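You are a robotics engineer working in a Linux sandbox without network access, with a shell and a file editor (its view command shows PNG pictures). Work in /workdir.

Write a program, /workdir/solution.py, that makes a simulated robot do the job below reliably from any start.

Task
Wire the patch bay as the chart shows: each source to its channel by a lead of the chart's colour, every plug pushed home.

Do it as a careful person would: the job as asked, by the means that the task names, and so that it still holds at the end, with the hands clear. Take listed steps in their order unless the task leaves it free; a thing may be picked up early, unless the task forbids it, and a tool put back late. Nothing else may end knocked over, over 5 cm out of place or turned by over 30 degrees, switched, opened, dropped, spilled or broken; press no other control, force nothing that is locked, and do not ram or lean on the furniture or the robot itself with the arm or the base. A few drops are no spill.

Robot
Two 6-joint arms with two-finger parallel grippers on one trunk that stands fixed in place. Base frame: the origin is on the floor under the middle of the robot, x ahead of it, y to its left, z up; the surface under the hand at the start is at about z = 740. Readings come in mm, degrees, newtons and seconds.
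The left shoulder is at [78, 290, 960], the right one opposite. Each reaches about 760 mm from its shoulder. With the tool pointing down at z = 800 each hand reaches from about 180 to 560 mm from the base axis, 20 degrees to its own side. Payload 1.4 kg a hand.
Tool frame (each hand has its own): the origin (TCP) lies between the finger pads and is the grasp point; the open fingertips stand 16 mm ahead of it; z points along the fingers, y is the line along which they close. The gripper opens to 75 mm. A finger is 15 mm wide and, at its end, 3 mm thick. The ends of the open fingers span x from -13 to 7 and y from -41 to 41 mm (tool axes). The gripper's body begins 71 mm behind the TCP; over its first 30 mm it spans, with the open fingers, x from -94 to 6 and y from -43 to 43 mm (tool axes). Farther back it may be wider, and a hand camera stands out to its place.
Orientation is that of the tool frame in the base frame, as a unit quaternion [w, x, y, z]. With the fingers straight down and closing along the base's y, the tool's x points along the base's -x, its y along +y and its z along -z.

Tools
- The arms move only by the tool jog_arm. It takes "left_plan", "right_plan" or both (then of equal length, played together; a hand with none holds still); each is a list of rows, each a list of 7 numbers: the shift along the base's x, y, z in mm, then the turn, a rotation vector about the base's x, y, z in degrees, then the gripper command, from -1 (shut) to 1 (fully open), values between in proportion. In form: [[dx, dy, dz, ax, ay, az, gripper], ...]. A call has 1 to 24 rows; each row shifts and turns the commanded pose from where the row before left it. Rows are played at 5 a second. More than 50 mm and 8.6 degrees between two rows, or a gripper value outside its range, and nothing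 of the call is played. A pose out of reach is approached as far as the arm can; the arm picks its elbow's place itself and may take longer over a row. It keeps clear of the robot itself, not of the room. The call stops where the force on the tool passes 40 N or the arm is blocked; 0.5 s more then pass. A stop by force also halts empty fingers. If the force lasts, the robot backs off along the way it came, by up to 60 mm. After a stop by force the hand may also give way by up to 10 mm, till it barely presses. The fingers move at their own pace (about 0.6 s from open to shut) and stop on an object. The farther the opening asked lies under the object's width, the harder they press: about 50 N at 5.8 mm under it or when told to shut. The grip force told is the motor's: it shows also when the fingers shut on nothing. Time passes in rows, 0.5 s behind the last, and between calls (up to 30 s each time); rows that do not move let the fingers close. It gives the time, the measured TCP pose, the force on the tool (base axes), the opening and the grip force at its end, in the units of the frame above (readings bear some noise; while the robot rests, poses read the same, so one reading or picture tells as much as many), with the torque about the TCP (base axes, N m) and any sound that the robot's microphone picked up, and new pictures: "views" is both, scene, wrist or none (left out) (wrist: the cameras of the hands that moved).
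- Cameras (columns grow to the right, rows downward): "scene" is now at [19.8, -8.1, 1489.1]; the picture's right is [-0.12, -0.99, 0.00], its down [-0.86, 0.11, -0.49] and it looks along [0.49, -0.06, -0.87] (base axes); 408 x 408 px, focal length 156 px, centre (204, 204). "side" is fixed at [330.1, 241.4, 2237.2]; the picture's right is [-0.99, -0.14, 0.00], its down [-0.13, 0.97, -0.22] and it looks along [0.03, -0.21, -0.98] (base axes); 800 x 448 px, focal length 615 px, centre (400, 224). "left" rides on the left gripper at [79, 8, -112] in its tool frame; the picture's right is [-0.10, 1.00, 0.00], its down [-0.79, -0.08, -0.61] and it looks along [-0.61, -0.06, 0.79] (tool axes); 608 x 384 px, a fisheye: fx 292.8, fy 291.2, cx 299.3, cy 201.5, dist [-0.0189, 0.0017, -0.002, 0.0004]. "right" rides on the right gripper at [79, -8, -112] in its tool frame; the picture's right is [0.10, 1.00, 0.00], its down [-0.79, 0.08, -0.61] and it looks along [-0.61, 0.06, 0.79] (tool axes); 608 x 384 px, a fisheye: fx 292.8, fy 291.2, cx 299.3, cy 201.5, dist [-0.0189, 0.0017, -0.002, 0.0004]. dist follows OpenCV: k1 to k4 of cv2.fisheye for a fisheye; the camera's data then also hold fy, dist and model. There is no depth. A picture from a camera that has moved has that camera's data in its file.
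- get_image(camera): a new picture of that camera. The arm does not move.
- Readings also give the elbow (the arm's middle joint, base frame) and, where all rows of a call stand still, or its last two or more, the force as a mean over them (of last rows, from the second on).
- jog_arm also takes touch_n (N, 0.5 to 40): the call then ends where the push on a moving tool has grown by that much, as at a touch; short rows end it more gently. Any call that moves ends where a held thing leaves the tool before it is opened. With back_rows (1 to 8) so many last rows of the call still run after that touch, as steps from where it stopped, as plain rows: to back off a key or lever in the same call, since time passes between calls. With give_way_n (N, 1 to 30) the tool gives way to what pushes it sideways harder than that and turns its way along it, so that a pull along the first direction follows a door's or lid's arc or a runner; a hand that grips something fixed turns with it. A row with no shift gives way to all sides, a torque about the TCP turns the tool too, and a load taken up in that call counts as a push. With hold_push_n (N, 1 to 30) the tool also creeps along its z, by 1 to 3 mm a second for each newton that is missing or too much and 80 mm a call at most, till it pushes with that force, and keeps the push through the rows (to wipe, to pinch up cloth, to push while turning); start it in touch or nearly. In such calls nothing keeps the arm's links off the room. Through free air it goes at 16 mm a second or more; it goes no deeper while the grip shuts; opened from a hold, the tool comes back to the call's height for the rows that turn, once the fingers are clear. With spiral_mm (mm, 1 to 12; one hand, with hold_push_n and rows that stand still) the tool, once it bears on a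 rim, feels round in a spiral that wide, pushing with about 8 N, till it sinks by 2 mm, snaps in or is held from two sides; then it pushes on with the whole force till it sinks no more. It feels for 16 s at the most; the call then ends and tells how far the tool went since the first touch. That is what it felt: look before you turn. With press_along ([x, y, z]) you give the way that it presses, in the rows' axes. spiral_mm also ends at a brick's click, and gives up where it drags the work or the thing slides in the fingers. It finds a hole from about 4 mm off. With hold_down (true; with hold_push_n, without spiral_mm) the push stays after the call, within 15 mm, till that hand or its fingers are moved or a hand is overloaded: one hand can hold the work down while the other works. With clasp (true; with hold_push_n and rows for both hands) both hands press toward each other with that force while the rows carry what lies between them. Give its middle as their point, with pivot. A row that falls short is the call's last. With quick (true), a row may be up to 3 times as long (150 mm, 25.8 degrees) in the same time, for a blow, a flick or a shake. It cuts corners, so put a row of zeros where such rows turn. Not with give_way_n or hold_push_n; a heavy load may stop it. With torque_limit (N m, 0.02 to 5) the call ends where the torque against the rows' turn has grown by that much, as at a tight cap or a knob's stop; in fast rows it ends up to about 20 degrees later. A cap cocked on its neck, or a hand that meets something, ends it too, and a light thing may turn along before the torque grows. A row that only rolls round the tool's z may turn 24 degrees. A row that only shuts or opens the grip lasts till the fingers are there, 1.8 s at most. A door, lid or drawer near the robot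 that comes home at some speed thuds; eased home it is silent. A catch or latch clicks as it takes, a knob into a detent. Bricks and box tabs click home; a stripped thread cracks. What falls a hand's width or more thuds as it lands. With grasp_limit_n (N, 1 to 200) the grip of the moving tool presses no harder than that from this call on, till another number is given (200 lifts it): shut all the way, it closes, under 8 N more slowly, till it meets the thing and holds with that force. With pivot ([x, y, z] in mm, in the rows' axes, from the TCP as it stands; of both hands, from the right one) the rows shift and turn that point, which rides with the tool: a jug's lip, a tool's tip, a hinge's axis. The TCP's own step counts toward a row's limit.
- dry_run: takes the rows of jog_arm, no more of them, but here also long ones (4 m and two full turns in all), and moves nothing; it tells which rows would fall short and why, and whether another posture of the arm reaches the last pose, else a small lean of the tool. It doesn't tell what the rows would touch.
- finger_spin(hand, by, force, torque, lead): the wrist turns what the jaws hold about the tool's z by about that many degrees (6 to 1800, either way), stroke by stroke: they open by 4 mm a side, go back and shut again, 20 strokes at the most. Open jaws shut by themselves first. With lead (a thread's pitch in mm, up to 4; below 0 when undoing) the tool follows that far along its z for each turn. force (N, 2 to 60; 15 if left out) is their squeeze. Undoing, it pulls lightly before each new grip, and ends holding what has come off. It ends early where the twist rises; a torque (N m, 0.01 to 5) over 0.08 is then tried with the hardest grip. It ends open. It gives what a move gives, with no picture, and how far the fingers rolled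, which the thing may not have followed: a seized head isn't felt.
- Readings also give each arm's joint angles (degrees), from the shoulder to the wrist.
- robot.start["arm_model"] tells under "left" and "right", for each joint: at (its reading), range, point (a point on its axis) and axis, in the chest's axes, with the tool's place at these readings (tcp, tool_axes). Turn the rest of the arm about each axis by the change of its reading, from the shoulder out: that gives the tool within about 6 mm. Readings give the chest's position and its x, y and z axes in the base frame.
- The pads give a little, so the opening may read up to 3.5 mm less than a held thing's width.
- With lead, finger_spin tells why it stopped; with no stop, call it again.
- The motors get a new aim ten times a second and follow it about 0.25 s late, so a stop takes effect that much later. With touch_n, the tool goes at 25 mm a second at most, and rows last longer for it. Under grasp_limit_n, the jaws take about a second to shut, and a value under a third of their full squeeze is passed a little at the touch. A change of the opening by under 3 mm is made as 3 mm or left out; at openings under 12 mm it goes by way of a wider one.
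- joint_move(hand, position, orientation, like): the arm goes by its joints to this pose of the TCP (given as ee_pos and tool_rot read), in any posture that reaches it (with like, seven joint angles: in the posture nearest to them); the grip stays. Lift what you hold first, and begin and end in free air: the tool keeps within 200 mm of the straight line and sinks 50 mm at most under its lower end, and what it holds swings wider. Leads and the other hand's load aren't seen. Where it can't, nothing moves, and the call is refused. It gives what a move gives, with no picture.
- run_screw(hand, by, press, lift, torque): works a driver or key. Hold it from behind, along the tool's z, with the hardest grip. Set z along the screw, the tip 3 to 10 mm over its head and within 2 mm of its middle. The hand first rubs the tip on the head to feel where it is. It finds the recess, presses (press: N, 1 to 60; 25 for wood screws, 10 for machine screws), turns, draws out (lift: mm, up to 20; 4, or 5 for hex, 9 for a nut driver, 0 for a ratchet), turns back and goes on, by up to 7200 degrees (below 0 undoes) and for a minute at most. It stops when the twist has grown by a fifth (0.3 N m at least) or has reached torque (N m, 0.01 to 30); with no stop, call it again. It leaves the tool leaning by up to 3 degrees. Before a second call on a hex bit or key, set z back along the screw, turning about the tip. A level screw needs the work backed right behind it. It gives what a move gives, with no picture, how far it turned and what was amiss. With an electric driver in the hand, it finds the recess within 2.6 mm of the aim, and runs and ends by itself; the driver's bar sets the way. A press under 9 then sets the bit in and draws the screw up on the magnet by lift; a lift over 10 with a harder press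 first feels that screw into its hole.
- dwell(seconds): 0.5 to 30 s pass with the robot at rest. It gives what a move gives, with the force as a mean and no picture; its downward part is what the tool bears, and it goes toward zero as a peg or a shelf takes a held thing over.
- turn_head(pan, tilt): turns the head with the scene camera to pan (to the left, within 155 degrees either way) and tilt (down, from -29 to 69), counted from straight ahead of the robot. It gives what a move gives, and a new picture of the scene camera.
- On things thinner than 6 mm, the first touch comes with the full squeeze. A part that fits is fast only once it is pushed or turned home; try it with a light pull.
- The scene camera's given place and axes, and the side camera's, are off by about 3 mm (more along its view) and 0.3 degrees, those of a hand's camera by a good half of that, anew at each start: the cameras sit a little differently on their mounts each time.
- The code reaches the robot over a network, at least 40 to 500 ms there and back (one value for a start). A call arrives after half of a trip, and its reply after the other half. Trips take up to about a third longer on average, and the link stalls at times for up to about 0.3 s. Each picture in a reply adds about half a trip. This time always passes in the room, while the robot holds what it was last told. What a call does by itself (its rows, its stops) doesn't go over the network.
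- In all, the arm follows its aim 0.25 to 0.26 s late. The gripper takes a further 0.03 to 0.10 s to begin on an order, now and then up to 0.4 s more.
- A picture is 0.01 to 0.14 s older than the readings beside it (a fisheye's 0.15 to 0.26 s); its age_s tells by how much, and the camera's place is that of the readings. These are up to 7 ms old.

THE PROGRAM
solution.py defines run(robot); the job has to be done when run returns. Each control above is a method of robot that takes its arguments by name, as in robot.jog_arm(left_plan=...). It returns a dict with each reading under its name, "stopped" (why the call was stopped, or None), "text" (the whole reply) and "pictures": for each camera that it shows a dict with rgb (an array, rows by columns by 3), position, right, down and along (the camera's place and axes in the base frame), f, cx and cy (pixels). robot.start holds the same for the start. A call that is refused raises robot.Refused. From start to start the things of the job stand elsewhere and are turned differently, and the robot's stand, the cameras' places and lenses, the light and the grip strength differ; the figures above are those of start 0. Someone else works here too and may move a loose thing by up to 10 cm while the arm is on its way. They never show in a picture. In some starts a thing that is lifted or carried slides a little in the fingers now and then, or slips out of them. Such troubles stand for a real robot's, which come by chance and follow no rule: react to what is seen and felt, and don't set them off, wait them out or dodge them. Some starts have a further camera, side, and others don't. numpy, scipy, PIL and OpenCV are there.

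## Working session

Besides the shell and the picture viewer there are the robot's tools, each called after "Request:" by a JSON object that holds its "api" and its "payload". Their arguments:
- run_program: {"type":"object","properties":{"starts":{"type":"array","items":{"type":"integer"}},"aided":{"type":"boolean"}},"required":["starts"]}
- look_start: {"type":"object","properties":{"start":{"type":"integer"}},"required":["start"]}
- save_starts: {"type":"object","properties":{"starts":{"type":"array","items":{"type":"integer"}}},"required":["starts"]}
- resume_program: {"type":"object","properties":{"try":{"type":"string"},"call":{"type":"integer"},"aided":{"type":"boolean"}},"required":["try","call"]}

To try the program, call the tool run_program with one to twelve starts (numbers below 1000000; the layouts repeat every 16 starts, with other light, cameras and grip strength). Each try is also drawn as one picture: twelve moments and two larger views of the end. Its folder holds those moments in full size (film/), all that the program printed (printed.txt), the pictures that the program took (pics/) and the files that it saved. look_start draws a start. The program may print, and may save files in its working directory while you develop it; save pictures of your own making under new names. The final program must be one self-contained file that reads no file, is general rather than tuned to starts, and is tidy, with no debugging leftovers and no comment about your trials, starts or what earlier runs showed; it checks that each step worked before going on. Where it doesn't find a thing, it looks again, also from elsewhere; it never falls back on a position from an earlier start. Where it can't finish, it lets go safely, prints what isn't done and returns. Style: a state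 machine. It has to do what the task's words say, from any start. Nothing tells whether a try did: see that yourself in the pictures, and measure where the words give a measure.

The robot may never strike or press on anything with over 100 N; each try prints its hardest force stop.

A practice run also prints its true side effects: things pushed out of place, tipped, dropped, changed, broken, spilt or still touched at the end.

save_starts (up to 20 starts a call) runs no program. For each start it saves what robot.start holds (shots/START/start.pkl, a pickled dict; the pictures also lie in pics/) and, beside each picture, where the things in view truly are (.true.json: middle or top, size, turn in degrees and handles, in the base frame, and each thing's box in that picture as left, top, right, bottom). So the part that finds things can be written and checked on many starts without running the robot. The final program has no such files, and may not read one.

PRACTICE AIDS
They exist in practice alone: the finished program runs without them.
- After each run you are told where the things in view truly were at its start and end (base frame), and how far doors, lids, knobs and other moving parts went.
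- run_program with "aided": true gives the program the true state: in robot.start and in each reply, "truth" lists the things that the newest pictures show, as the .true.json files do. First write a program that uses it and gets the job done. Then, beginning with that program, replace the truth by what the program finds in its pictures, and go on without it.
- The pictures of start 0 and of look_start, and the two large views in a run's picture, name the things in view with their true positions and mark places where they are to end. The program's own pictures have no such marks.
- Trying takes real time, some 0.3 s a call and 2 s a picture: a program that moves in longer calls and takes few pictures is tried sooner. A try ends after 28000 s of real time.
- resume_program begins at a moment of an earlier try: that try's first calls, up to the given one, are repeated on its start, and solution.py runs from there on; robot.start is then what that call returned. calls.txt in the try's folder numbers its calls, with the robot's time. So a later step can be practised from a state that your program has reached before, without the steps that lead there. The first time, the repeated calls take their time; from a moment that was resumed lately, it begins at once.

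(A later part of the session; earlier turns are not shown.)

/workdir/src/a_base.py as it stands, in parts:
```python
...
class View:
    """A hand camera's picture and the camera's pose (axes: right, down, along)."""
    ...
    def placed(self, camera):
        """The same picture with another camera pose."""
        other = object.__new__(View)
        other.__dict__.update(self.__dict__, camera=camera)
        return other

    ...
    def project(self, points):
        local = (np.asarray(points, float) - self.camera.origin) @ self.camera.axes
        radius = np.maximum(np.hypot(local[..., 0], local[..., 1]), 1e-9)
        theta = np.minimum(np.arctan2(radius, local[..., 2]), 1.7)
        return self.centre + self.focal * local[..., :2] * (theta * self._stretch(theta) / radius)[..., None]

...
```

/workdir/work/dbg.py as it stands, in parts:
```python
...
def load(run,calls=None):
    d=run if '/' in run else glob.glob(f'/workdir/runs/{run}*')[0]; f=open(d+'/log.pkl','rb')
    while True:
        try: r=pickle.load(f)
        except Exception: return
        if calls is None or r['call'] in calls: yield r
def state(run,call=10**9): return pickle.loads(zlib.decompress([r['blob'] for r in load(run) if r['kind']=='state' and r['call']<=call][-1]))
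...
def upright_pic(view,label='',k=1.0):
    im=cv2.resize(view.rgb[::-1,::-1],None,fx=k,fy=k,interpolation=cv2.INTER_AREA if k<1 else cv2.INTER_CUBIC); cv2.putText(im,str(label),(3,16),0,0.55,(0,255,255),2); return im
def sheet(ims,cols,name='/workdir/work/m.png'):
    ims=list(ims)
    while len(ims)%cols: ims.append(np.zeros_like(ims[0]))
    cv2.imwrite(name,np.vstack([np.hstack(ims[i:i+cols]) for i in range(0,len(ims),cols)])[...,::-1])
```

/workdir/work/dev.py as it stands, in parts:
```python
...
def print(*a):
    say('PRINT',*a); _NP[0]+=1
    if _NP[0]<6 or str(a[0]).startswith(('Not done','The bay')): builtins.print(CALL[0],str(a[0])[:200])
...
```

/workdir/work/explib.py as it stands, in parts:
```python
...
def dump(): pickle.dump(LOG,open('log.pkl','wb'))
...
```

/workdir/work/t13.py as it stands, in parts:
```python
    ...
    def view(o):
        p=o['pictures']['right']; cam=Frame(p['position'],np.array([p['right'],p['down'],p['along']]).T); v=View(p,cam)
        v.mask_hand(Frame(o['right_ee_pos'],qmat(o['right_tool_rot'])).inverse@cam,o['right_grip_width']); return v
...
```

View /workdir/runs/020_start0/film.png

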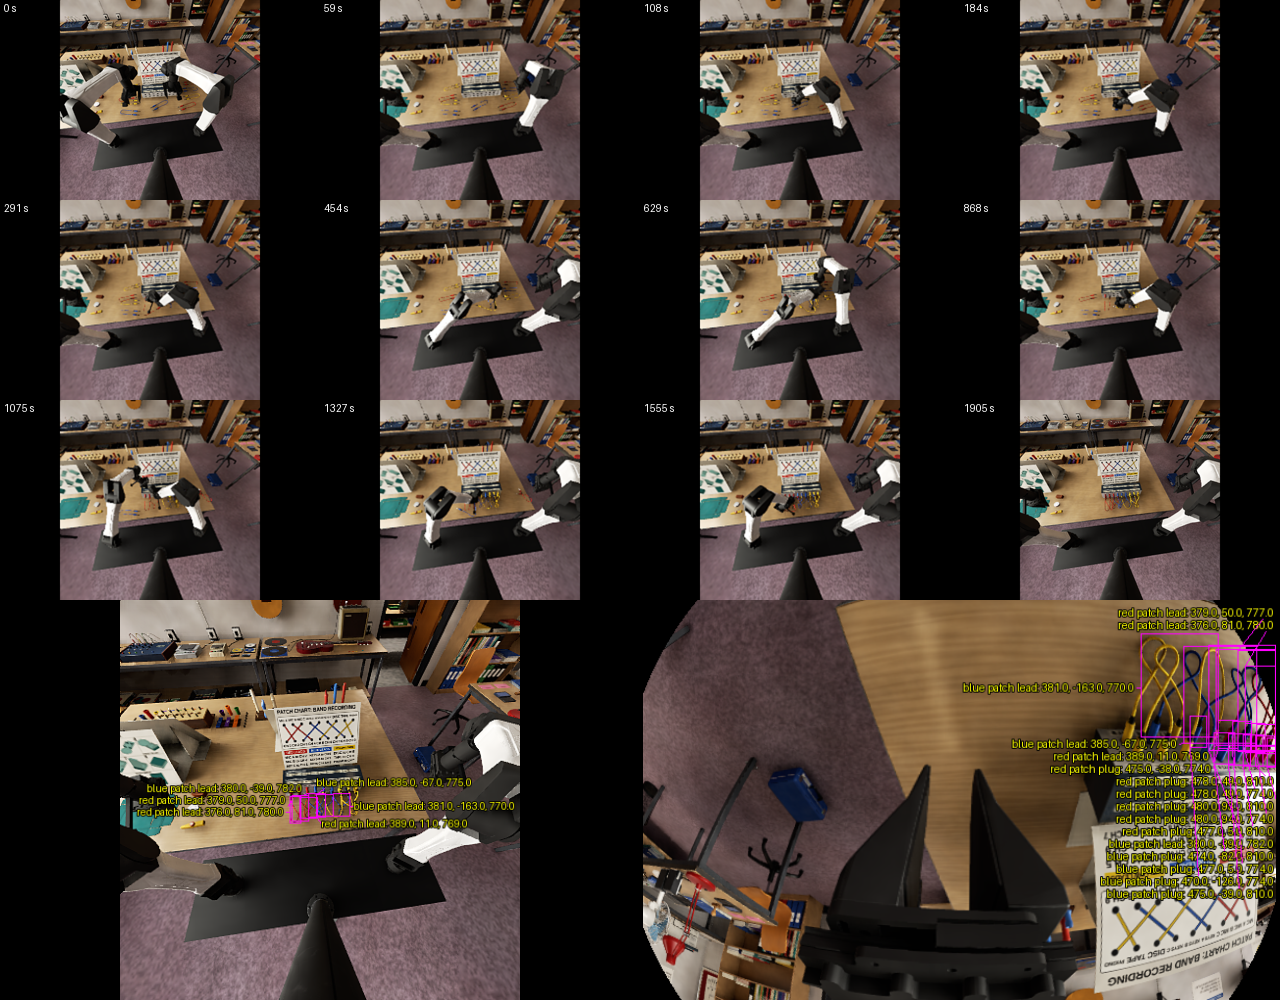

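```bash
cd /workdir && cat work/sum.py && timeout 100 python3 work/sum.py 020 0 3 5; ls runs/020_start0 runs/020_start0/film
```

```text
import sys,re,glob
# compact story of runs: sum.py 020 [start...]
for d in sorted(glob.glob('/workdir/runs/%s_*'%sys.argv[1]),key=lambda d:int(d.split('start')[-1])):
    if len(sys.argv)>2 and d.split('start')[-1] not in sys.argv[2:]: continue
    out=[]; st=None; tips=[]; insp=False
    try: L=open(d+'/out.txt').read().split('\n')
    except Exception: print(d,'no log'); continue
    def flush():
        global tips
        if tips: out.append(('e%d'%len(tips)) if st=='enter_state' else 's'+'/'.join(tips))
        tips=[]
    for l in L:
        m=re.match(r'\[(\d+) (\d+)s\] (\S+) ?(.*)',l)
        if not m: continue
        c,t,k,r=m.groups()
        if k=='STATE':
            flush(); st=r
            if r=='inspect_state': out.append('\n  INSPECT')
            if r=='search_state' and len(out)>1: out.append('SEARCH')
        elif k=='MOVE':
            w=r.split(); g=re.search(r'grip \((.*?)\)',r)[1].replace(' ','').replace('42.0,','').replace('.0','')
            land=re.search(r'land (\S+)',r)
            out.append('%s[%s] %s%s %s%s%s'%('\n  ' if land else '',c,w[0],' SHIFT'+w[1][0] if 'SHIFT' in r else '',re.search(r'from (\S+)',r)[1],'' if g=='0,0' else 'g'+g,'>'+land[1] if land else ''))
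        elif k=='PICKED':
            w=re.search(r'\[([^\]]*)\] pitch (\S+).*bite (\S+)',r); x=float(w[1].split()[0])
            if abs(x)>5 or abs(float(w[2]))>6 or float(w[3])<4.5: out.append('held(x%.0f p%s b%s)'%(x,w[2],w[3]))
        elif k=='TIP': tips.append('%.0f'%float(r.split('[')[1].split()[0]))
        elif k=='DEPTH':
            if st!='inspect_state': out.append('D'+('-' if 'None' in r else '%.0f'%float(r.split()[1])))
            elif 'None' not in r and float(r.split()[1])<28: out.append('%s:%.0f'%(r.split()[0],float(r.split()[1])))
        elif k=='MATE': out.append('mate'+(''.join(re.findall(r'\(.*?\)',r)) or 'NONE'))
        elif k=='PRINT': flush(); out.append('!!%s:%s!!'%(c,r[:110] if r.startswith(('Not','The')) else r[:70]))
        elif k in('CRASH','CAPPED'): out.append(k)
        elif k=='END': out.append('END t=%s real=%s'%(t,re.search(r'real (\d+)',r)[1]))
    print('==',d.split('/')[-1],' '.join(out))
== 020_start0 
  [23] U6r+0 (-107,89,117)g0,-10>(-134,60,60) held(x4 p7.2 b8.3) e3 s25/35/35 D31 mate(-155,69,83) [52] L8r+0 (-155,69,83) e4 s23/30/31 D30 
  [78] U1r+47 (-172,-208,104)g0,-20>(-135,70,-60) e4 s30/30 D32 mate(-141,51,-74) [106] L2l+0 (-141,51,-74) e3 s27/34/34 D31 
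  [132] U8l-22 (-65,290,-90)>(-119,68,62) held(x8 p2.2 b6.4) e3 s34/36 D31 mate(-112,27,74) [159] L9r+0 (-112,27,74) e3 s21/27/30/32 D30 
  [186] L7l+0 (170,297,-72)g7,10>(-134,17,60) held(x6 p1.1 b5.5) e4 s24/34/35 D31 mate(-119,29,61) [217] U9r+0 (-119,29,61) e4 s26/33 !!237:SEAT: the right arm: stopped in row 11 (right hand): the arm was block!! D30 
  [245] U2r+0 (154,-326,89)g-7,-20>(-135,26,-60) !!247:PICK: the right arm can't reach [ 610. -428.  776.]!! !!251:RECOVER: the right arm: the arm can't take that pose from this posture!! !!255:RECOVER: the right arm: the arm can't take that pose from this posture!! 
  [262] U7r+0 (-14,-289,101)g0,-20>(-134,17,60) e3 s23/32/31 D30 mate(-133,50,73) [290] L5r+0 (-133,50,73) e3 s31/33 D31 
  [314] U2l+0 (8,324,-75)>(-135,236,60) e4 s28/34/34 D31 mate(-140,247,76) [345] L4r+0 (-140,247,76) e4 s25/33/32 D30 
  [372] L6r-47 (96,-283,88)g0,-10>(-119,-243,-62) held(x6 p-0.6 b7.1) e3 s27 !!393:SEAT: the right arm: the arm would meet the other arm!! D27 s31 !!409:SEAT: the right arm: the arm would meet the other arm!! D28 mate(-133,-194,-68) [418] U4r+0 (-133,-194,-68) e3 s24/33/34 D31 
  [443] L3l+0 (-193,286,-97)g0,10>(-119,287,62) e4 s29/33/33 D31 mate(-138,236,73) [473] U5r+0 (-138,236,73) e4 s33/31 D30 
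  [500] U3r+0 (0,-459,86)g0,-30>(-135,192,60) e4 s31/32 D30 mate(-138,237,74) [530] L1l-47 (-138,237,74)g0,-10 !!539:ENTER: the bay's front doesn't show!! !!545:ENTER: the bay's front doesn't show!! mate(-119,264,60) [554] L1l-47 (-119,264,60) !!563:ENTER: the bay's front doesn't show!! !!569:ENTER: the bay's front doesn't show!! mate(-119,261,68) [578] L1l-47 (-119,261,68)g0,-10 held(x7 p1.1 b7.1) !!587:ENTER: the bay's front doesn't show!! !!593:ENTER: the bay's front doesn't show!! mate(-117,263,68) [602] L1l-47 (-117,263,68)g7,0 !!611:ENTER: the bay's front doesn't show!! !!617:ENTER: the bay's front doesn't show!! mate(-115,266,69) [626] L1l-47 (-115,266,69)g-7,-10 e3 s26/35/33 D32 
  INSPECT 16:28 14:28 !!662:The bay is wired as the chart shows.!! END t=1905 real=4466
== 020_start3 
  [23] L6r+0 (-112,90,82)>(-135,61,60) e3 s22/32/33 D31 mate(-150,74,73) [53] U4r+0 (-150,74,73) e3 s23/34/32 D31 
  [78] L4r+47 (-154,-154,82)>(-120,-156,-62) e3 s21/32/32 D30 mate(-120,-124,-68) [105] U2l+0 (-120,-124,-68) held(x2 p1.2 b3.8) e3 s27/36/36 D30 
  [132] L5l+0 (-13,247,-98)>(-135,-105,-60) held(x-2 p0.8 b4.1) e3 s25/35/35 D30 mate(-150,-133,-70) [162] U7l+0 (-150,-133,-70) held(x0 p1.4 b4.3) e4 s34/36 D31 
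  [189] L7l-47 (185,285,-97)g14,20>(-120,112,62) !!191:PICK: the left arm can't reach [661. 271. 776.]!! 
  [197] L7l-47 (187,293,-102)g7,40>(-120,112,62) held(x14 p2.7 b1.7) !!204:PICK: the yellow plug sits badly in the fingers!! 
  [218] L7r+47 (-147,-177,-85)g0,20>(-120,-287,-62) e3 s24/32/33 D30 mate(-105,-161,-97) [246] U9r+0 (-105,-161,-97)g0,30 held(x12 p1.3 b5.0) !!252:PICK: the yellow plug sits badly in the fingers!! mate(-99,-161,-44) [260] U9r+0 (-99,-161,-44) e4 s20/28/32 !!280:SEAT: the right arm: stopped in row 11 (right hand): the arm was block!! D30 
  [288] L3l+0 (-138,268,-102)g0,10>(-135,193,60) held(x9 p1.6 b3.1) !!295:PICK: the blue plug sits badly in the fingers!! 
  [304] L3l+0 (-129,296,-79)>(-135,193,60) held(x8 p1.7 b3.0) e4 s25/37/35 D31 mate(-141,210,70) [333] U5r+0 (-141,210,70) e3 s23/33/32 D31 
  [360] L8r+0 (24,-294,101)g0,-20>(-120,-332,-62) held(x5 p1.1 b6.3) e5 s27/29 !!383:SEAT: the right arm: stopped in row 11 (right hand): the arm was block!! D30 mate(-149,-274,-76) [392] U6r+0 (-149,-274,-76) e4 s25/34/33 D30 
  [418] U8r+0 (-55,-296,93)g0,-10>(-120,-332,-62) e3 s23/31 !!438:SEAT: the right arm: stopped in row 11 (right hand): the arm was block!! D29 mate(-133,-273,-72) [447] L9r+47 (-133,-273,-72) held(x9 p0.6 b5.5) !!453:PICK: the yellow plug sits badly in the fingers!! mate(-126,-265,-72) [461] L9r+47 (-126,-265,-72)g0,10 e3 s25/32/31 D29 
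  [486] U3r+0 (137,-312,79)g-7,-10>(-135,193,60) held(x-5 p-1.7 b6.2) e11 s24/33/32 D30 mate(-115,153,94) [528] L1l+0 (-115,153,94)g0,-40 !!537:ENTER: the bay's front doesn't show!! e3 s26/36/37 D31 
  [559] L2l-47 (11,293,-83)>(-120,332,62) held(x8 p2.0 b3.1) !!570:ENTER: the bay's front doesn't show!! !!576:ENTER: the bay's front doesn't show!! 
  [589] L2l-47 (-103,378,87)>(-120,332,62) !!600:ENTER: the bay's front doesn't show!! !!606:ENTER: the bay's front doesn't show!! 
  [619] L2l-47 (-120,348,48)>(-120,332,62) !!630:ENTER: the bay's front doesn't show!! !!636:ENTER: the bay's front doesn't show!! CAPPED !!655:Not done: source 1 lacks its red plug; channel 2 lacks its red plug!! END t=1813 real=4087
== 020_start5 
  [22] U6r+0 (-115,-20,116)g0,-10>(-134,60,60) e3 s23/30/33/32 D31 mate(-132,74,73) [53] L8r+0 (-132,74,73) e2 s23/33/33 D31 
  [77] L7l+0 (210,299,-96)g7,30>(-120,111,62) e3 s26/32/33 !!100:SEAT: the left arm: the arm would meet the other arm!! !!101:RECOVER: the left arm: the arm would meet the other arm!! !!102:RECOVER: the left arm: the arm would meet the other arm!! !!103:RECOVER: the left arm: the arm would meet the other arm!! !!104:RECOVER: the left arm: the arm would meet the other arm!! !!105:RECOVER: the left arm: the arm would meet the other arm!! !!106:RECOVER: the left arm: the arm would meet the other arm!! !!107:RECOVER: the left arm: the arm would meet the other arm!! !!108:RECOVER: the left arm: the arm would meet the other arm!! !!109:RECOVER: the left arm: the arm would meet the other arm!! !!110:RECOVER: the left arm: the arm would meet the other arm!! !!111:RECOVER: the left arm: the arm would meet the other arm!! !!112:RECOVER: the left arm: the arm would meet the other arm!! !!113:RECOVER: the left arm: the arm would meet the other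 arm!! !!114:RECOVER: the left arm: the arm would meet the other arm!! !!115:RECOVER: the left arm: the arm would meet the other arm!! !!116:RECOVER: the left arm: the arm would meet the other arm!! !!117:RECOVER: the left arm: the arm would meet the other arm!! !!118:RECOVER: the left arm: the arm would meet the other arm!! !!119:RECOVER: the left arm: the arm would meet the other arm!! !!120:RECOVER: the left arm: the arm would meet the other arm!! !!121:RECOVER: the left arm: the arm would meet the other arm!! !!122:RECOVER: the left arm: the arm would meet the other arm!! !!123:RECOVER: the left arm: the arm would meet the other arm!! !!124:RECOVER: the left arm: the arm would meet the other arm!! !!125:RECOVER: the left arm: the arm would meet the other arm!! !!126:RECOVER: the left arm: the arm would meet the other arm!! !!127:RECOVER: the left arm: the arm would meet the other arm!! !!128:RECOVER: the left arm: the arm would meet the other arm!! !!129:RECOVER: the left arm: the arm would meet the other arm!! !!130:RECOVER: the left arm: the arm would meet the other arm!! !!131:RECOVER: the left arm: the arm would meet the other arm!! !!132:RECOVER: the left arm: the arm would meet the other arm!! !!133:RECOVER: the left arm: the arm would meet the other arm!! !!134:RECOVER: the left arm: the arm would meet the other arm!! !!135:RECOVER: the left arm: the arm would meet the other arm!! !!136:RECOVER: the left arm: the arm would meet the other arm!! !!137:RECOVER: the left arm: the arm would meet the other arm!! !!138:RECOVER: the left arm: the arm would meet the other arm!! !!139:RECOVER: the left arm: the arm would meet the other arm!! !!140:RECOVER: the left arm: the arm would meet the other arm!! !!141:RECOVER: the left arm: the arm would meet the other arm!! !!142:RECOVER: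 the left arm: the arm would meet the other arm!! !!143:RECOVER: the left arm: the arm would meet the other arm!! !!144:RECOVER: the left arm: the arm would meet the other arm!! !!145:RECOVER: the left arm: the arm would meet the other arm!! !!146:RECOVER: the left arm: the arm would meet the other arm!! !!147:RECOVER: the left arm: the arm would meet the other arm!! !!148:RECOVER: the left arm: the arm would meet the other arm!! !!149:RECOVER: the left arm: the arm would meet the other arm!! !!150:RECOVER: the left arm: the arm would meet the other arm!! !!151:RECOVER: the left arm: the arm would meet the other arm!! !!152:RECOVER: the left arm: the arm would meet the other arm!! !!153:RECOVER: the left arm: the arm would meet the other arm!! !!154:RECOVER: the left arm: the arm would meet the other arm!! !!155:RECOVER: the left arm: the arm would meet the other arm!! !!156:RECOVER: the left arm: the arm would meet the other arm!! !!157:RECOVER: the left arm: the arm would meet the other arm!! !!158:RECOVER: the left arm: the arm would meet the other arm!! !!159:RECOVER: the left arm: the arm would meet the other arm!! !!160:RECOVER: the left arm: the arm would meet the other arm!! !!161:RECOVER: the left arm: the arm would meet the other arm!! !!162:RECOVER: the left arm: the arm would meet the other arm!! !!163:RECOVER: the left arm: the arm would meet the other arm!! !!164:RECOVER: the left arm: the arm would meet the other arm!! !!165:RECOVER: the left arm: the arm would meet the other arm!! !!166:RECOVER: the left arm: the arm would meet the other arm!! !!167:RECOVER: the left arm: the arm would meet the other arm!! !!168:RECOVER: the left arm: the arm would meet the other arm!! !!169:RECOVER: the left arm: the arm would meet the other arm!! !!170:FINISH: the right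 arm: the arm would meet the other arm!! !!171:FINISH: the left arm: the arm would meet the other arm!! !!171:Not done: source 1 lacks its red plug; channel 2 lacks its red plug; source 2 lacks its red plug; channel 4 la!! END t=414 real=699
runs/020_start0:
calls.txt
film
film.png
log.pkl
out.txt
pics
printed.txt
solution.py

runs/020_start0/film:
00_0s.png
01_59s.png
02_108s.png
03_184s.png
04_291s.png
05_454s.png
06_629s.png
07_868s.png
08_1075s.png
09_1327s.png
10_1555s.png
11_1905s.png
```

```bash
cd /workdir && timeout 100 python3 work/sum.py 020 7 11 12 | cut -c1-900; cat work/dbg.py; cat work/pics.py
```

```text
== 020_start7 
  [23] U4r+0 (-122,67,82)>(-135,-61,-59) e3 s32/32 D31 mate(-138,-101,-73) [51] L6l+0 (-138,-101,-73) e3 s24/32/33 D30 
  [78] L4r+47 (-114,-210,89)>(-120,-156,-62) held(x6 p0.7 b6.3) e3 s31/32 D31 mate(-132,-126,-73) [106] U2l+0 (-132,-126,-73) e3 s24/29/34 D31 
  [133] U6l+0 (-158,225,-59)>(-135,-149,-59) held(x9 p2.1 b5.1) !!139:PICK: the blue plug sits badly in the fingers!! 
  [148] U6l+0 (-145,242,-75)g0,-10>(-135,-149,-59) e3 s25/34/33 D31 mate(-134,-190,-70) [177] L8l+0 (-134,-190,-70) e3 s33/33 D30 
  [203] L9r+0 (9,-314,102)g0,-20>(-135,-281,-59) held(x7 p0.1 b7.7) e9 s18/20/26/31/32 D30 mateNONE mateNONE 
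  [276] L7l+0 (-66,306,-113)g0,30>(-120,112,62) held(x7 p-0.5 b5.9) e3 s29/29 D31 mate(-145,41,67) [303] U9r+0 (-145,41,67) held(x-1 p0.0 b3.4) e3 s24/33/32 D31 
  [329] L5l+0 (220,296,-69)g0,50>(-120,200,62) held(x7 p1.0 b5.7) e4 s21/31/31 D31 mate(-124,154,67) [361] U7r+0 (-124,154,67) e5 s32/32 D30 
  [389] L3r+0 (122,-318,96)g-7,-10>(-135,193,60) e4 s31/32 D31 mate(-131,212,62) [421] U5r+0 (-131,212,62) e3 s24/31/32 D30 
  [448] U3r+0 (176,-277,136)g-14,-50>(-135,193,60) held(x-4 p-16.7 b3.2) !!455:PICK: the red plug sits badly in the fingers!! !!459:SHIFT: the right arm: stopped in row 1 (right hand): the held thing le!! 
  [464] U3r+0 (83,-328,-26)>(-135,193,60) held(x6 p0.5 b6.4) e5 s22/30/31 D30 mate(-124,210,58) [497] L1l+0 (-124,210,58) e4 s25/35/34 D31 
  [523] L2l-47 (-49,284,-77)>(-120,332,62) !!534:ENTER: the bay's front doesn't show!! !!540:ENTER: the bay's front doesn't show!! 
  [554] L2l-47 (-101,419,10)>(-120,332,62) e5 s26/30/35 D31 mate(-115,210,89) [584] U1l+0 (-115,210,89)g0,-20 !!593:ENTER: the bay's front doesn't show!! e4 s24/30/35 D31 
  INSPECT 12:25 !!627:Not done: source 8 lacks its yellow plug!! END t=1785 real=3776
== 020_start11 
  [25] U4r+0 (-100,26,114)g0,-10>(-134,-61,-60) e3 s25/32/33 D31 mate(-155,-95,-81) [54] L6l-22 (-155,-95,-81) e4 s33/35 D32 
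  [81] U6l-22 (-126,178,-95)>(-119,156,62) held(x8 p0.8 b6.5) e3 s37/38 D32 mate(-132,126,79) [107] L8r-22 (-132,126,79) e4 s22/32 !!127:SEAT: the right arm: stopped in row 10 (right hand): the arm was block!! D30 
  [135] L4r-47 (-76,-215,75)g0,-10>(-119,244,62) e6 s32/33 D32 mate(-112,233,58) [168] U2r+0 (-112,233,58) held(x-8 p-4.3 b12.9) e3 s20/30/31 D31 
  [194] L9r+0 (-2,-297,94)g0,-30>(-135,-281,-60) e12 s22/30 !!229:SEAT: the right arm: stopped in row 11 (right hand): the arm was block!! D30 mate(-127,-296,-65) [238] U8r+0 (-127,-296,-65)g0,-10 held(x6 p1.7 b9.5) e5 s22/26/31/33 D30 
  [266] U9r+0 (-37,300,-7)>(-135,-281,-60) e3 s20/23/26/32 !!289:SEAT: the right arm: stopped in row 11 (right hand): the arm was block!! D30 mate(-125,-295,-71) [298] L7r+0 (-125,-295,-71) held(x5 p1.9 b9.3) e3 s22/31 !!316:SEAT: the right arm: stopped in row 11 (right hand): the arm was block!! D29 
  [324] L5l+0 (103,330,-75)>(-120,200,62) held(x-1 p-11.9 b7.1) e6 s27/34/34 D30 mate(-126,122,66) [357] U7r+0 (-126,122,66) !!364:PICK: the fingers didn't close on the yellow plug alone!! mate(-125,135,69) [369] U7r+0 (-125,135,69)g0,-10 !!375:PICK: the fingers didn't close on the yellow plug alone!! mate(-106,151,66) [380] U7r+0 (-106,151,66)g0,10 e3 s22/31 !!398:SEAT: the right arm: stopped in row 10 (right hand): the arm was block!! D30 
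  [406] L3r+0 (119,-307,100)g-7,-30>(-120,288,62) e5 s21/23/30/34 D31 mate(-88,148,83) [441] U5r+0 (-88,148,83)g-7,0 e6 s17/21/28/32/32 D30 
  [473] U3r+0 SHIFTr (243,-289,113)g20,-28,-30>(-120,288,62) !!480:PICK: the fingers didn't close on the red plug alone!! 
  [486] U3r+0 SHIFTr (268,-286,101)g48,-21,-50>(-120,288,62) !!493:PICK: the fingers didn't close on the red plug alone!! 
  [499] U3r+0 (241,-289,86)g-14,-40>(-120,288,62) held(x8 p-1.5 b8.3) e4 s20/31/32/33 D30 mate(-103,159,89) [533] L1l+0 (-103,159,89)g0,-40 !!541:ENTER: the bay's front doesn't show!! !!546:ENTER: the bay's front doesn't show!! mate(-101,211,61) [555] L1l-22 (-101,211,61)g0,-10 held(x5 p-0.4 b7.4) e4 s19/25/36/38 !!580:SEAT: the right arm: joint 4 at its end (1 is at the shoulder)!! D31 
  [586] L2l-47 (34,305,-86)>(-120,332,62) held(x7 p1.0 b7.0) e3 s26/36/36 D32 mate(-145,302,79) [615] U1r+22 (-145,302,79) e3 s32/33 D31 
  INSPECT !!652:The bay is wired as the chart shows.!! END t=1813 real=4143
== 020_start12 
  [22] U6r+0 (-110,33,114)>(-135,60,60) e3 s25/36/35 D31 mate(-157,75,87) [52] L8r+0 (-157,75,87) e4 s23/33/34 D31 
  [78] L2r+0 (-63,-308,112)g0,-30>(-134,26,-59) e3 s20/30/32/33 D31 mate(-113,14,-57) [107] U1l+0 (-113,14,-57) held(x9 p3.6 b4.2) !!114:PICK: the red plug sits badly in the fingers!! mate(-125,49,-61) [122] U1l+0 (-125,49,-61) held(x8 p2.9 b4.7) e3 s22/31/37 D32 
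  [147] L7l+0 (104,294,-75)>(-135,16,60) e5 s34/36 D30 mate(-121,50,64) [177] U9r+0 (-121,50,64) held(x-1 p-10.6 b13.9) e2 s21/28/32/36 D30 
  [203] U2r+0 (174,-302,101)g-7,-10>(-134,26,-59) held(x8 p0.1 b6.2) e4 s33/35 D30 mate(-116,3,-63) [232] L4l+0 (-116,3,-63)g0,-10 e3 s26/37/37 D31 
  [258] L6r+47 (88,-297,96)g0,-10>(-120,-243,-61) held(x9 p-0.5 b6.7) !!266:PICK: the blue plug sits badly in the fingers!! SEARCH 
  [303] L6r+47 (158,-357,79)>(-120,-243,-61) !!309:PICK: the blue plug doesn't show between the fingers!! 
  [322] L6r+47 (-82,-264,-52)>(-120,-243,-61) held(x14 p2.4 b4.9) !!328:PICK: the blue plug sits badly in the fingers!! 
  [337] L6r+47 (-67,-272,-41)g0,-10>(-120,-243,-61) held(x10 p2.4 b5.0) !!343:PICK: the blue plug sits badly in the fingers!! 
  [352] L6r+47 (-95,-298,-44)>(-120,-243,-61) held(x12 p2.7 b5.2) !!358:PICK: the blue plug sits badly in the fingers!! 
  [367] L6r+47 (-59,-268,-51)g0,10>(-120,-243,-61) held(x13 p2.5 b5.4) !!373:PICK: the blue plug sits badly in the fingers!! 
  [382] L6r+47 (-97,-316,-45)g0,-10>(-120,-243,-61) held(x10 p2.3 b5.2) !!388:PICK: the blue plug sits badly in the fingers!! 
  [397] L9l-47 (-81,276,-77)>(-120,23,62) held(x7 p1.2 b4.8) !!409:ENTER: the bay's front doesn't show!! e3 !!418:ENTER: the bay's front doesn't show!! 
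  [433] L9l-47 (-160,91,-72)>(-120,23,62) held(x6 p5.4 b7.2) !!445:ENTER: the bay's front doesn't show!! !!451:ENTER: the bay's front doesn't show!! 
  [465] L9r-47 (-130,-199,-67)g-7,10>(-120,23,62) !!476:ENTER: the bay's front doesn't show!! !!481:ENTER: the bay's front doesn't show!! 
  [494] L9r-47 (-100,-392,-59)g0,-10>(-120,23,62) !!505:ENTER: the bay's front doesn't show!! !!510:ENTER: the bay's front doesn't show!! CAPPED !!528:Not done: source 3 lacks its red plug; channel 1 lacks its red plug; source 4 lacks its blue plug; channel 6 l!! END t=1518 real=2975
import sys,pickle,glob,time,types,zlib,os
src=''.join(open(f).read() for f in sorted(glob.glob('/workdir/src/[a-y]_*.py')))
exec(compile(src,'sol','exec'))
np.set_printoptions(precision=2,suppress=True,linewidth=200)
_m=types.ModuleType('sol'); sys.modules['sol']=_m; _m.__dict__.update(globals())
def _unpack(v,d):
    v.__dict__.update(d); v.rgb=cv2.imdecode(np.frombuffer(d['rgb'],np.uint8),1); v.layers={'clear':cv2.imdecode(np.frombuffer(d['layers']['clear'],np.uint8),0).astype(np.float32)}
View.__setstate__=_unpack
def load(run,calls=None):
    d=run if '/' in run else glob.glob(f'/workdir/runs/{run}*')[0]; f=open(d+'/log.pkl','rb')
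    while True:
        try: r=pickle.load(f)
        except Exception: return
        if calls is None or r['call'] in calls: yield r
def state(run,call=10**9): return pickle.loads(zlib.decompress([r['blob'] for r in load(run) if r['kind']=='state' and r['call']<=call][-1]))
def qmat(q): return Rotation.from_quat([q[1],q[2],q[3],q[0]]).as_matrix()
def draw(view,plug,size=50,k=5,label=None):
    uv,n,w=plug_edges(view,plug.centre,plug.axis,14); c=np.round(view.project(plug.centre)).astype(int)
    big=cv2.copyMakeBorder(view.rgb,200,200,200,200,0); c=np.clip(c,-100,[700,480])
    im=cv2.resize(big[200+c[1]-size:200+c[1]+size,200+c[0]-size:200+c[0]+size],None,fx=k,fy=k,interpolation=cv2.INTER_CUBIC)
    im=(255*(im/255.)**0.7).astype(np.uint8)
    pin,_=outline(view.camera.origin,plug.centre,plug.axis,(17,47),(3.2,3.2),6)
    for p,ww in list(zip(uv,w))+[(p,-1) for p in view.project(pin)]:
        if ww: cv2.circle(im,tuple(np.round((p-c+size+0.5)*k-0.5).astype(int).tolist()),1,(0,255,0) if ww>0 else (255,0,255),-1)
    im=im[::-1,::-1].copy()
    if label: cv2.putText(im,label,(3,14),0,0.5,(0,255,255),1)
    return im
def upright_pic(view,label='',k=1.0):
    im=cv2.resize(view.rgb[::-1,::-1],None,fx=k,fy=k,interpolation=cv2.INTER_AREA if k<1 else cv2.INTER_CUBIC); cv2.putText(im,str(label),(3,16),0,0.55,(0,255,255),2); return im
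def sheet(ims,cols,name='/workdir/work/m.png'):
    ims=list(ims)
    while len(ims)%cols: ims.append(np.zeros_like(ims[0]))
    cv2.imwrite(name,np.vstack([np.hstack(ims[i:i+cols]) for i in range(0,len(ims),cols)])[...,::-1])
exec(open('/workdir/work/dbg.py').read())
# run cols scale calls...
C=set()
for a in sys.argv[4:]: C|=set(range(int(a.split('-')[0]),int(a.split('-')[-1])+1))
sheet([upright_pic(r['view'],'%d %s %s'%(r['call'],r['hand'][0],r['who'][-2:][0]),float(sys.argv[3])) for r in load(sys.argv[1],C) if r['kind']=='call' and r['view'] is not None],int(sys.argv[2]))
```

```bash
cd /workdir && sed -n '/^\[90 /,/^\[103 /p' runs/020_start5/out.txt | cut -c1-420
```

```text
[90 307s]   l enter_state/enter/settle [417.6 -87.1 790.9] [ 6.2 40.  -0.1] lag [-0.3  1.2 -0.8  0.7 -0.7 -0.5] F [-3.64, 5.47, 0.72] w 12.1 PIC  
[90 307s] TIP 15 [-7.4  3.7  0.5] held [-6.6  0.  -0.8] pitch 1.7 yaw -0.2 q 0.76 dir [ 0.8 -1.6] bay [471.6   3.8 792.7] 5.6
[91 310s]   l enter_state/enter/settle [420.4 -89.6 789.7] [ 5.6 41.1  0.2] lag [-0.3  1.2 -1.   1.  -0.8 -0.4] F [-4.16, 6.27, 1.01] w 12.1 PIC  
[91 310s] TIP 15 [-4.4  0.5  0.3] held [-6.6  0.  -0.7] pitch 1.8 yaw -0.3 q 0.77 dir [-0.4  0.7] bay [471.5   3.6 792.8] 5.5
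[92 312s]   l enter_state/enter [428.9 -88.2 789.7] [ 5.5 41.1  0.1] lag [-0.3  1.5 -1.6  1.3 -0.8 -0.4] F [-5.1, 6.0, 1.2] w 12.1   
[93 314s]   l enter_state/enter/press [435.6 -86.1 787.8] [ 5.6 39.7 -0.3] lag [-1.6  0.7 -1.5 -2.7  3.8 -0.5] F [-8.52, 5.9, -0.01] w 12.1 PIC  
[93 314s] TIP 15 [14.1 -0.4  0.1] held [-6.3 -0.  -0.8] pitch 1.8 yaw -0.3 q 0.76 dir [-0.2  0.4] bay [468.7   6.  790.5] 5.4
[93 314s] STATE seat_state
[94 319s]   r seat/hold_bay/move/follow [ 534.3 -181.9  898. ] [69.8 10.2 -0. ] lag [ 0.1  2.1 -2.9  2.   0.8  0.8] F [-9.2, -3.6, -1.7] w 0.0   
[95 321s]   r seat/hold_bay/move/follow [ 531.7 -186.3  853.9] [69.1  9.2  0.8] lag [-0.6  1.4  0.3 -2.1  0.5  0.5] F [0.9, 2.2, 6.2] w 0.0   
[96 323s]   r seat_state/seat/hold_bay/press [ 527.4 -187.4  845.1] [66.6  7.6  1.6] lag [-0.1  9.3  5.4 -1.6 -0.7 -0.8] F [-1.7, 0.8, 27.8] w 0.0   
[97 327s]   l seat_state/seat/press [451.6 -80.1 787. ] [ 4.  40.1  1.4] lag [ -4.   -0.5  -1.6 -10.3  10.9   0.6] F [-11.01, -3.12, -0.41] w 12.1 PIC  
[97 327s] TIP 15 [26.5 -0.5 -0. ] held [-7.   0.  -0.6] pitch 1.3 yaw -0.6 q 0.72 dir [-1.  -0.4] bay [473.9   9.9 792.8] 4.0
[98 332s]   l seat_state/seat/press [460.1 -78.1 787.1] [ 3.7 39.   1.9] lag [ -5.7  -1.3  -1.4 -17.2  14.7   0.5] F [-18.38, -3.04, 0.23] w 12.1 PIC  
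[98 332s] TIP 15 [32.5 -0.7 -0.1] held [-6.6 -0.  -0.9] pitch 3.5 yaw -0.3 q 0.71 dir [-1.4  1.1] bay [476.2  11.5 793.1] 4.2
[99 336s]   l seat_state/seat/press [462.  -78.6 787.6] [ 4.6 37.   1.3] lag [ -6.4  -1.1  -1.9 -19.5  15.8  -0.1] F [-23.46, 0.08, 1.19] w 12.0 PIC  
[99 336s] TIP 15 [33.2 -1.1 -0.2] held [-6.2 -0.2 -1.1] pitch 5.9 yaw -0.1 q 0.70 dir [-2.4  1.6] bay [474.9  11.3 791.9] 5.8
[100 338s]   l seat_state/seat/relax [460.7 -79.5 787.2] [ 4.  36.9  1.5] lag [ -5.5  -0.9  -1.6 -16.1  13.3  -0. ] F [-17.9, -3.1, 1.9] w 12.0   ['left hand out of reach, approached as far as the arm can: row 1 (row 1: the arm would meet the other arm; short by 4.0 mm and 1.0 degrees)']
[100 338s] PRINT SEAT: the left arm: the arm would meet the other arm
[100 338s] STATE recover_state
[101 339s]   l recover_state/relax [460.6 -79.6 787.1] [ 4.1 36.9  1.4] lag [ -5.5  -0.9  -1.6 -16.1  13.2  -0.1] F [-17.7, -2.2, 2.4] w 12.0   ['left hand out of reach, approached as far as the arm can: row 1 (row 1: the arm would meet the other arm; short by 24.0 mm and 5.0 degrees)']
[101 339s] PRINT RECOVER: the left arm: the arm would meet the other arm
[101 339s] STATE recover_state
[102 340s]   l recover_state/relax [460.6 -79.6 787.1] [ 4.1 36.9  1.4] lag [ -5.5  -0.9  -1.6 -16.1  13.2  -0.1] F [-17.5, -2.0, 1.7] w 12.0   ['left hand out of reach, approached as far as the arm can: row 1 (row 1: the arm would meet the other arm; short by 25.0 mm and 5.0 degrees)']
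[102 340s] PRINT RECOVER: the left arm: the arm would meet the other arm
[102 340s] STATE recover_state
[103 341s]   l recover_state/relax [460.6 -79.6 787.1] [ 4.1 36.9  1.4] lag [ -5.5  -0.9  -1.6 -16.   13.2  -0.1] F [-18.0, -2.0, 1.6] w 12.0   ['left hand out of reach, approached as far as the arm can: row 1 (row 1: the arm would meet the other arm; short by 24.0 mm and 5.0 degrees)']
```

```bash
cd /workdir && sed -n '/^\[537 /,/^\[546 /p' runs/020_start0/out.txt | cut -c1-200; timeout 200 python3 - <<'E'
exec(open('/workdir/work/dbg.py').read())
ims=[]
for run,calls in (('020_start0',(538,539,634,635)),('020_start3',(536,537,569,570)),('020_start12',(408,409,475,476)),('020_start11',(540,541,546)),('020_start7',(592,593,534))):
    for r in load(run,set(calls)):
        if r['kind']=='call' and r['view'] is not None: ims.append(upright_pic(r['view'],'%s %d %s'%(run[9:],r['call'],'/'.join(r['who'][:3])),0.8))
sheet(ims,4)
E
```

```text
[537 1564s]   l carry_state/bring/move/follow [397.5 144.4 879.2] [ -2.1  42.7 -47.1] lag [-0.5  0.4 -0.9  0.1 -0.4 -1.1] F [-3.51, -0.54, 1.03] w 12.4 PIC  
[537 1564s] STATE enter_state
[538 1568s]   l enter_state/enter/move/follow [394.8  98.7 779. ] [  1.1  40.5 -47.3] lag [ 0.3  0.7 -1.  -0.4  0.7  0.2] F [-1.42, 1.74, 3.23] w 12.4 PIC  
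[539 1571s]   l enter_state/enter/settle [409.3  99.  778.9] [ -0.7  41.1 -47.1] lag [-0.6  0.7 -1.   1.7 -0.8 -1.6] F [-2.82, -0.04, 2.85] w 12.4 PIC  
[539 1571s] PRINT ENTER: the bay's front doesn't show
[539 1571s] STATE recover_state
[540 1573s]   l recover_state/relax [407.4  97.6 778.1] [ -1.9  41.5 -46.8] lag [-0.2 -0.  -0.1  0.2 -0.1 -0.1] F [1.0, 0.8, 0.1] w 12.4   
[541 1574s]   l recover_state/relax [406.3  97.  777.8] [ -2.3  41.5 -46.6] lag [-0.1  0.1 -0.   0.   0.  -0. ] F [0.8, 0.6, 0.4] w 12.4   
[542 1577s]   l recover_state/follow [379.8 142.9 818.2] [ -2.4  41.7 -46.5] lag [-0.6 -1.3  0.2  1.7 -1.  -1. ] F [2.6, -2.2, -4.5] w 12.4   
[543 1579s]   l recover_state/move/follow [386.1 144.5 878.2] [ -2.9  41.4 -46.7] lag [-0.5 -1.1 -1.1  1.  -0.6 -0.5] F [-0.45, -1.22, -4.06] w 12.4 PIC  
[543 1579s] STATE enter_state
[544 1584s]   l enter_state/enter/move/follow [393.9 100.3 781.5] [ -0.1  41.4 -46.7] lag [ 0.4  0.6 -0.8 -0.4  0.8  0.6] F [-1.32, 1.82, 3.27] w 12.4 PIC  
[545 1587s]   l enter_state/enter/settle [403.5  98.3 780.3] [ -3.5  42.7 -47.2] lag [-0.5  0.4 -1.1  2.1 -0.4 -1. ] F [-2.97, 0.0, 2.96] w 12.4 PIC  
[545 1587s] PRINT ENTER: the bay's front doesn't show
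[545 1587s] STATE recover_state
[546 1589s]   l recover_state/relax [400.5  97.7 777.5] [ -3.6  42.1 -46.6] lag [-0.3  0.  -0.1 -0.  -0.2 -0.1] F [0.6, -0.2, 0.8] w 12.4   
```

View /workdir/work/m.png

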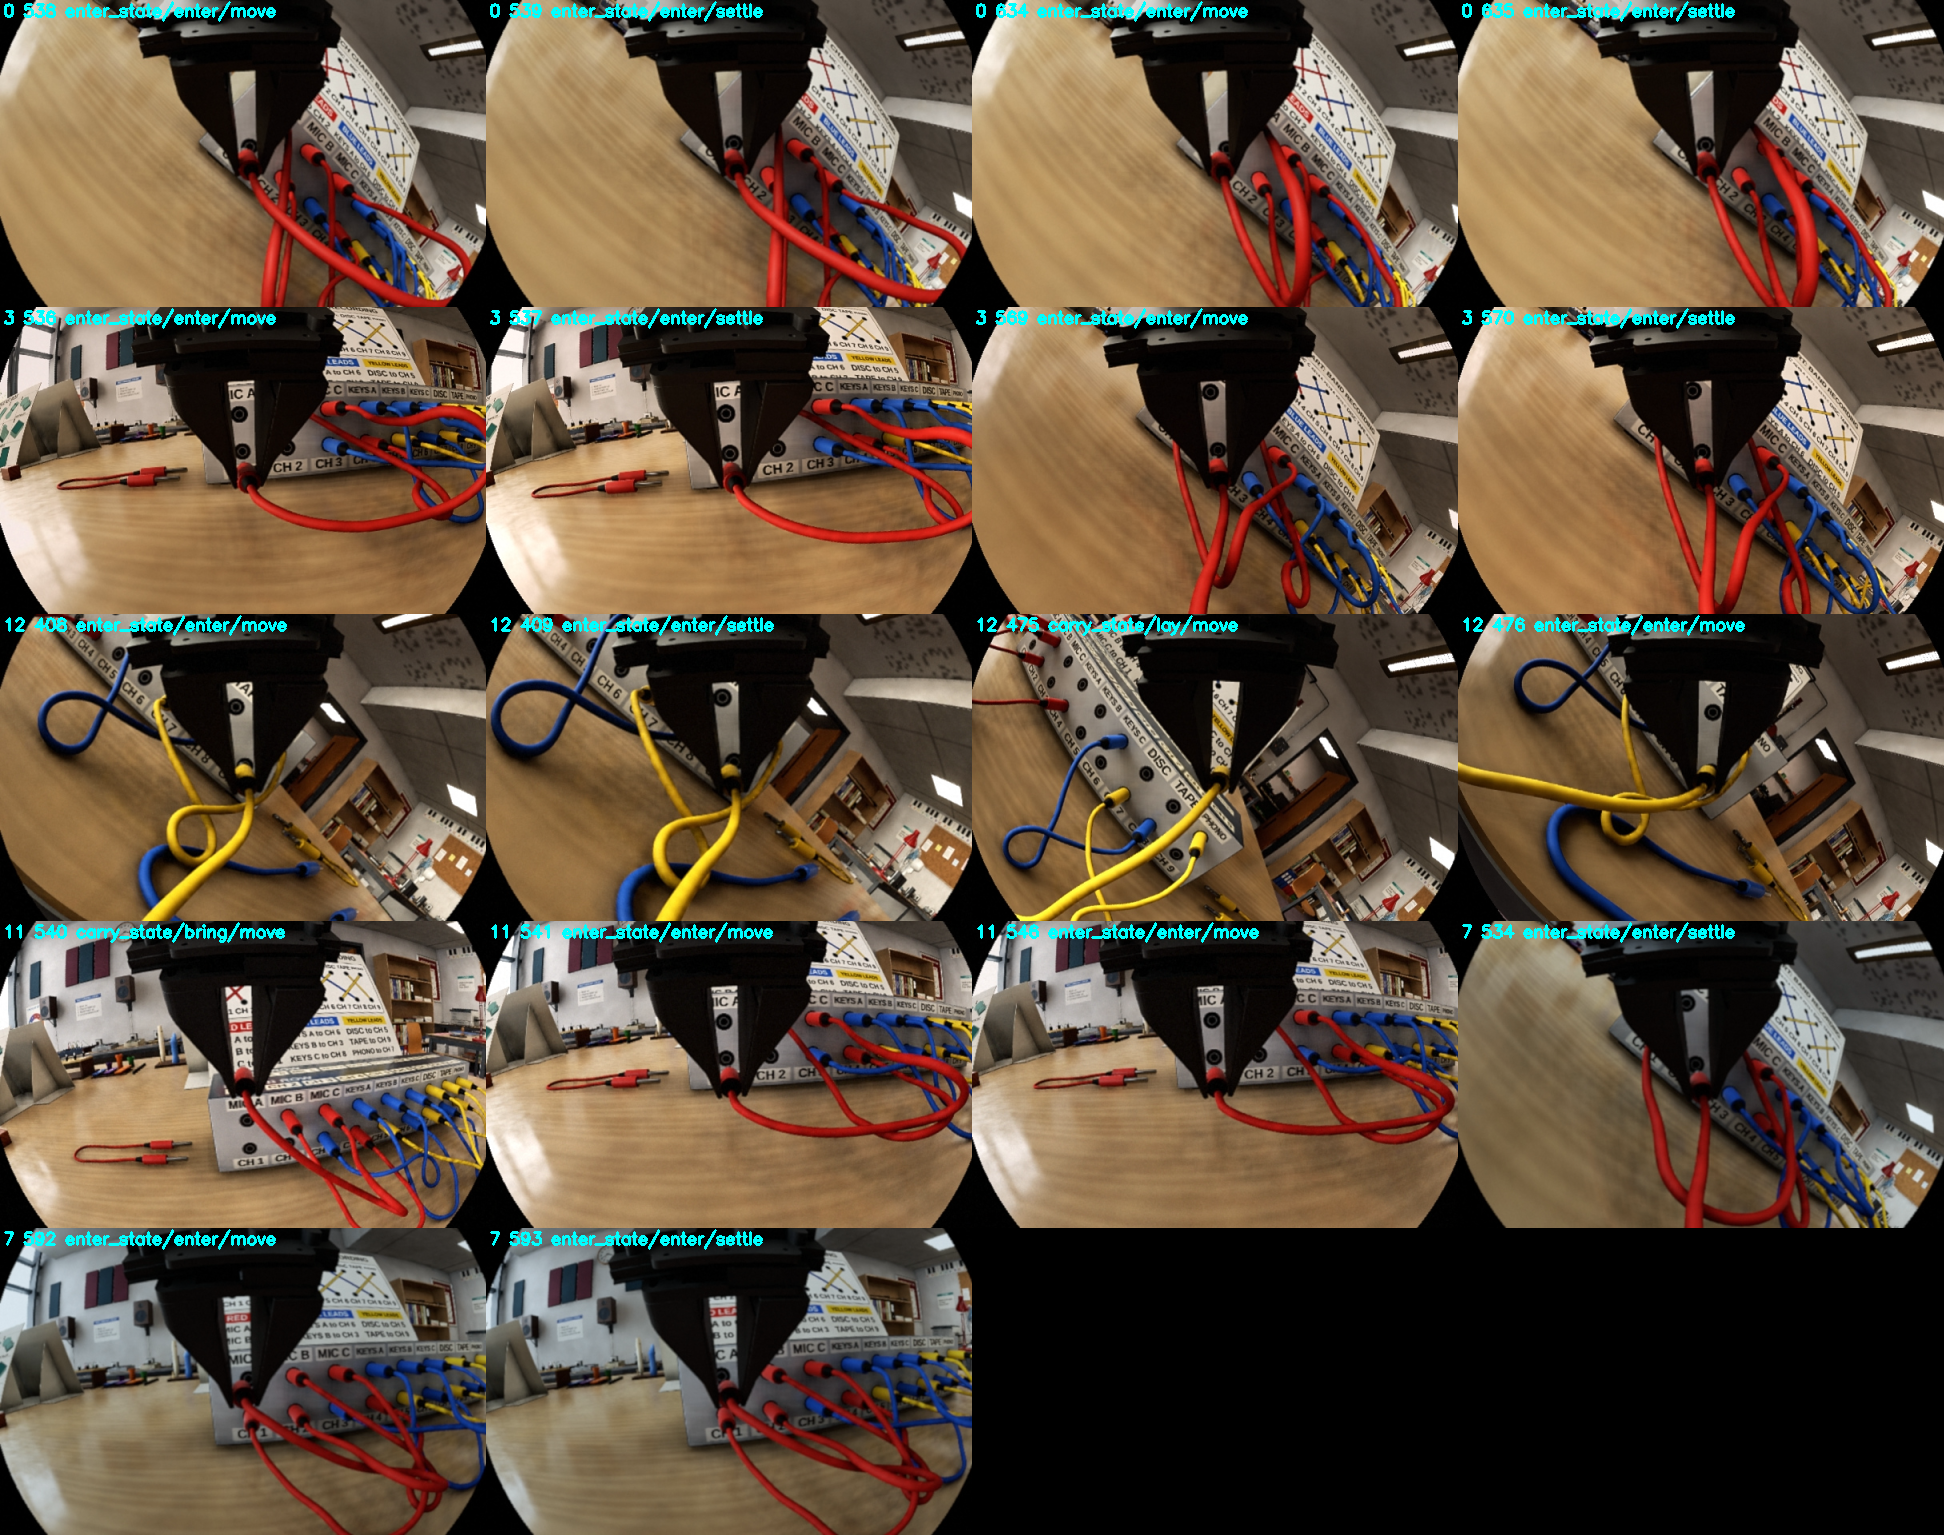

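```bash
cd /workdir && cat > work/t50.py <<'E'
exec(open('/workdir/work/dbg.py').read())
# collect enter/seat picture sequences: (run, state snapshot panel, list of records)
import pickle
out=[]
for d in sorted(glob.glob('/workdir/runs/020_*')):
    seq=None; last=None
    for r in load(d):
        if r['kind']=='state':
            job=pickle.loads(zlib.decompress(r['blob']))
            if seq and len(seq['pics'])>1: out.append(seq)
            seq=None
            if job.state.name=='ENTER':
                a=job.stance.arm
                seq=dict(run=d.split('/')[-1],call=r['call'],texture=job.panel.texture,bay=job.bay,jack=job.stance.jack,roll=job.stance.roll,hand=a.hand,mount=a.mount,gripped=a.gripped,
                         pics=[dict(call=r['call'],rgb=a.view.rgb,view=a.view,pose=a.pose,width=a.width,who='first')])
        elif seq and r['view'] is not None and r['hand']==seq['hand']:
            seq['pics'].append(dict(call=r['call'],view=r['view'],pose=r['pose'],width=r['width'],who='/'.join(r['who'])))
    print(d,len(out),flush=True)
def _pack(v):
    d=dict(v.__dict__); d['rgb']=cv2.imencode('.jpg',v.rgb,[cv2.IMWRITE_JPEG_QUALITY,98,cv2.IMWRITE_JPEG_SAMPLING_FACTOR,cv2.IMWRITE_JPEG_SAMPLING_FACTOR_444])[1].tobytes()
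    d['layers']={'clear':cv2.imencode('.png',v.layers['clear'].astype(np.uint8))[1].tobytes()}; return d
View.__getstate__=_pack
for k in (View,Frame,Plug): k.__module__='sol'
with open('/workdir/work/seqs020.pkl','wb') as f:
    for s in out:
        s['pics'][0].pop('rgb'); pickle.dump(s,f)
E
timeout 550 python3 work/t50.py; ls -la work/seqs020.pkl; free -m
```

```text
/workdir/runs/020_start0 26
/workdir/runs/020_start11 46
/workdir/runs/020_start12 62
/workdir/runs/020_start3 85
/workdir/runs/020_start5 88
/workdir/runs/020_start7 108
-rw-r--r-- 1 agent agent 117994375 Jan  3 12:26 work/seqs020.pkl
               total        used        free      shared  buff/cache   available
Mem:            3984         508        2917          13         793        3476
Swap:              0           0           0
```

```bash
cd /workdir && cat > work/t51.py <<'E'
exec(open('/workdir/work/dbg.py').read())
def seqs():
    f=open('/workdir/work/seqs020.pkl','rb')
    while True:
        try: yield pickle.load(f)
        except EOFError: return
ims=[];seen=set()
for s in seqs():
    key=(s['run'],s['hand'])
    if key in seen: continue
    seen.add(key); p=s['pics'][2]; v=p['view'].placed(s['mount']); half=p['width']/2
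    im=(255*(v.rgb/255.)**0.6).astype(np.uint8)
    for side in (-1,1):
        for z,h in ((16,3.5),(0,5),(-15,8),(-35,16),(-45,20),(-55,24)):
            for y in (half,half+h):
                u=v.project([7,side*y,z]); cv2.circle(im,tuple(np.round(u).astype(int).tolist()),1,(0,255,0),-1)
    im=im[::-1,::-1][20:250,190:430]
    im=cv2.resize(im,None,fx=2,fy=2,interpolation=cv2.INTER_CUBIC); cv2.putText(im,'%s %s'%key,(3,16),0,0.55,(0,255,255),2); ims.append(im)
sheet(ims,4)
E
timeout 200 python3 work/t51.py
```

```text
(no output)
```

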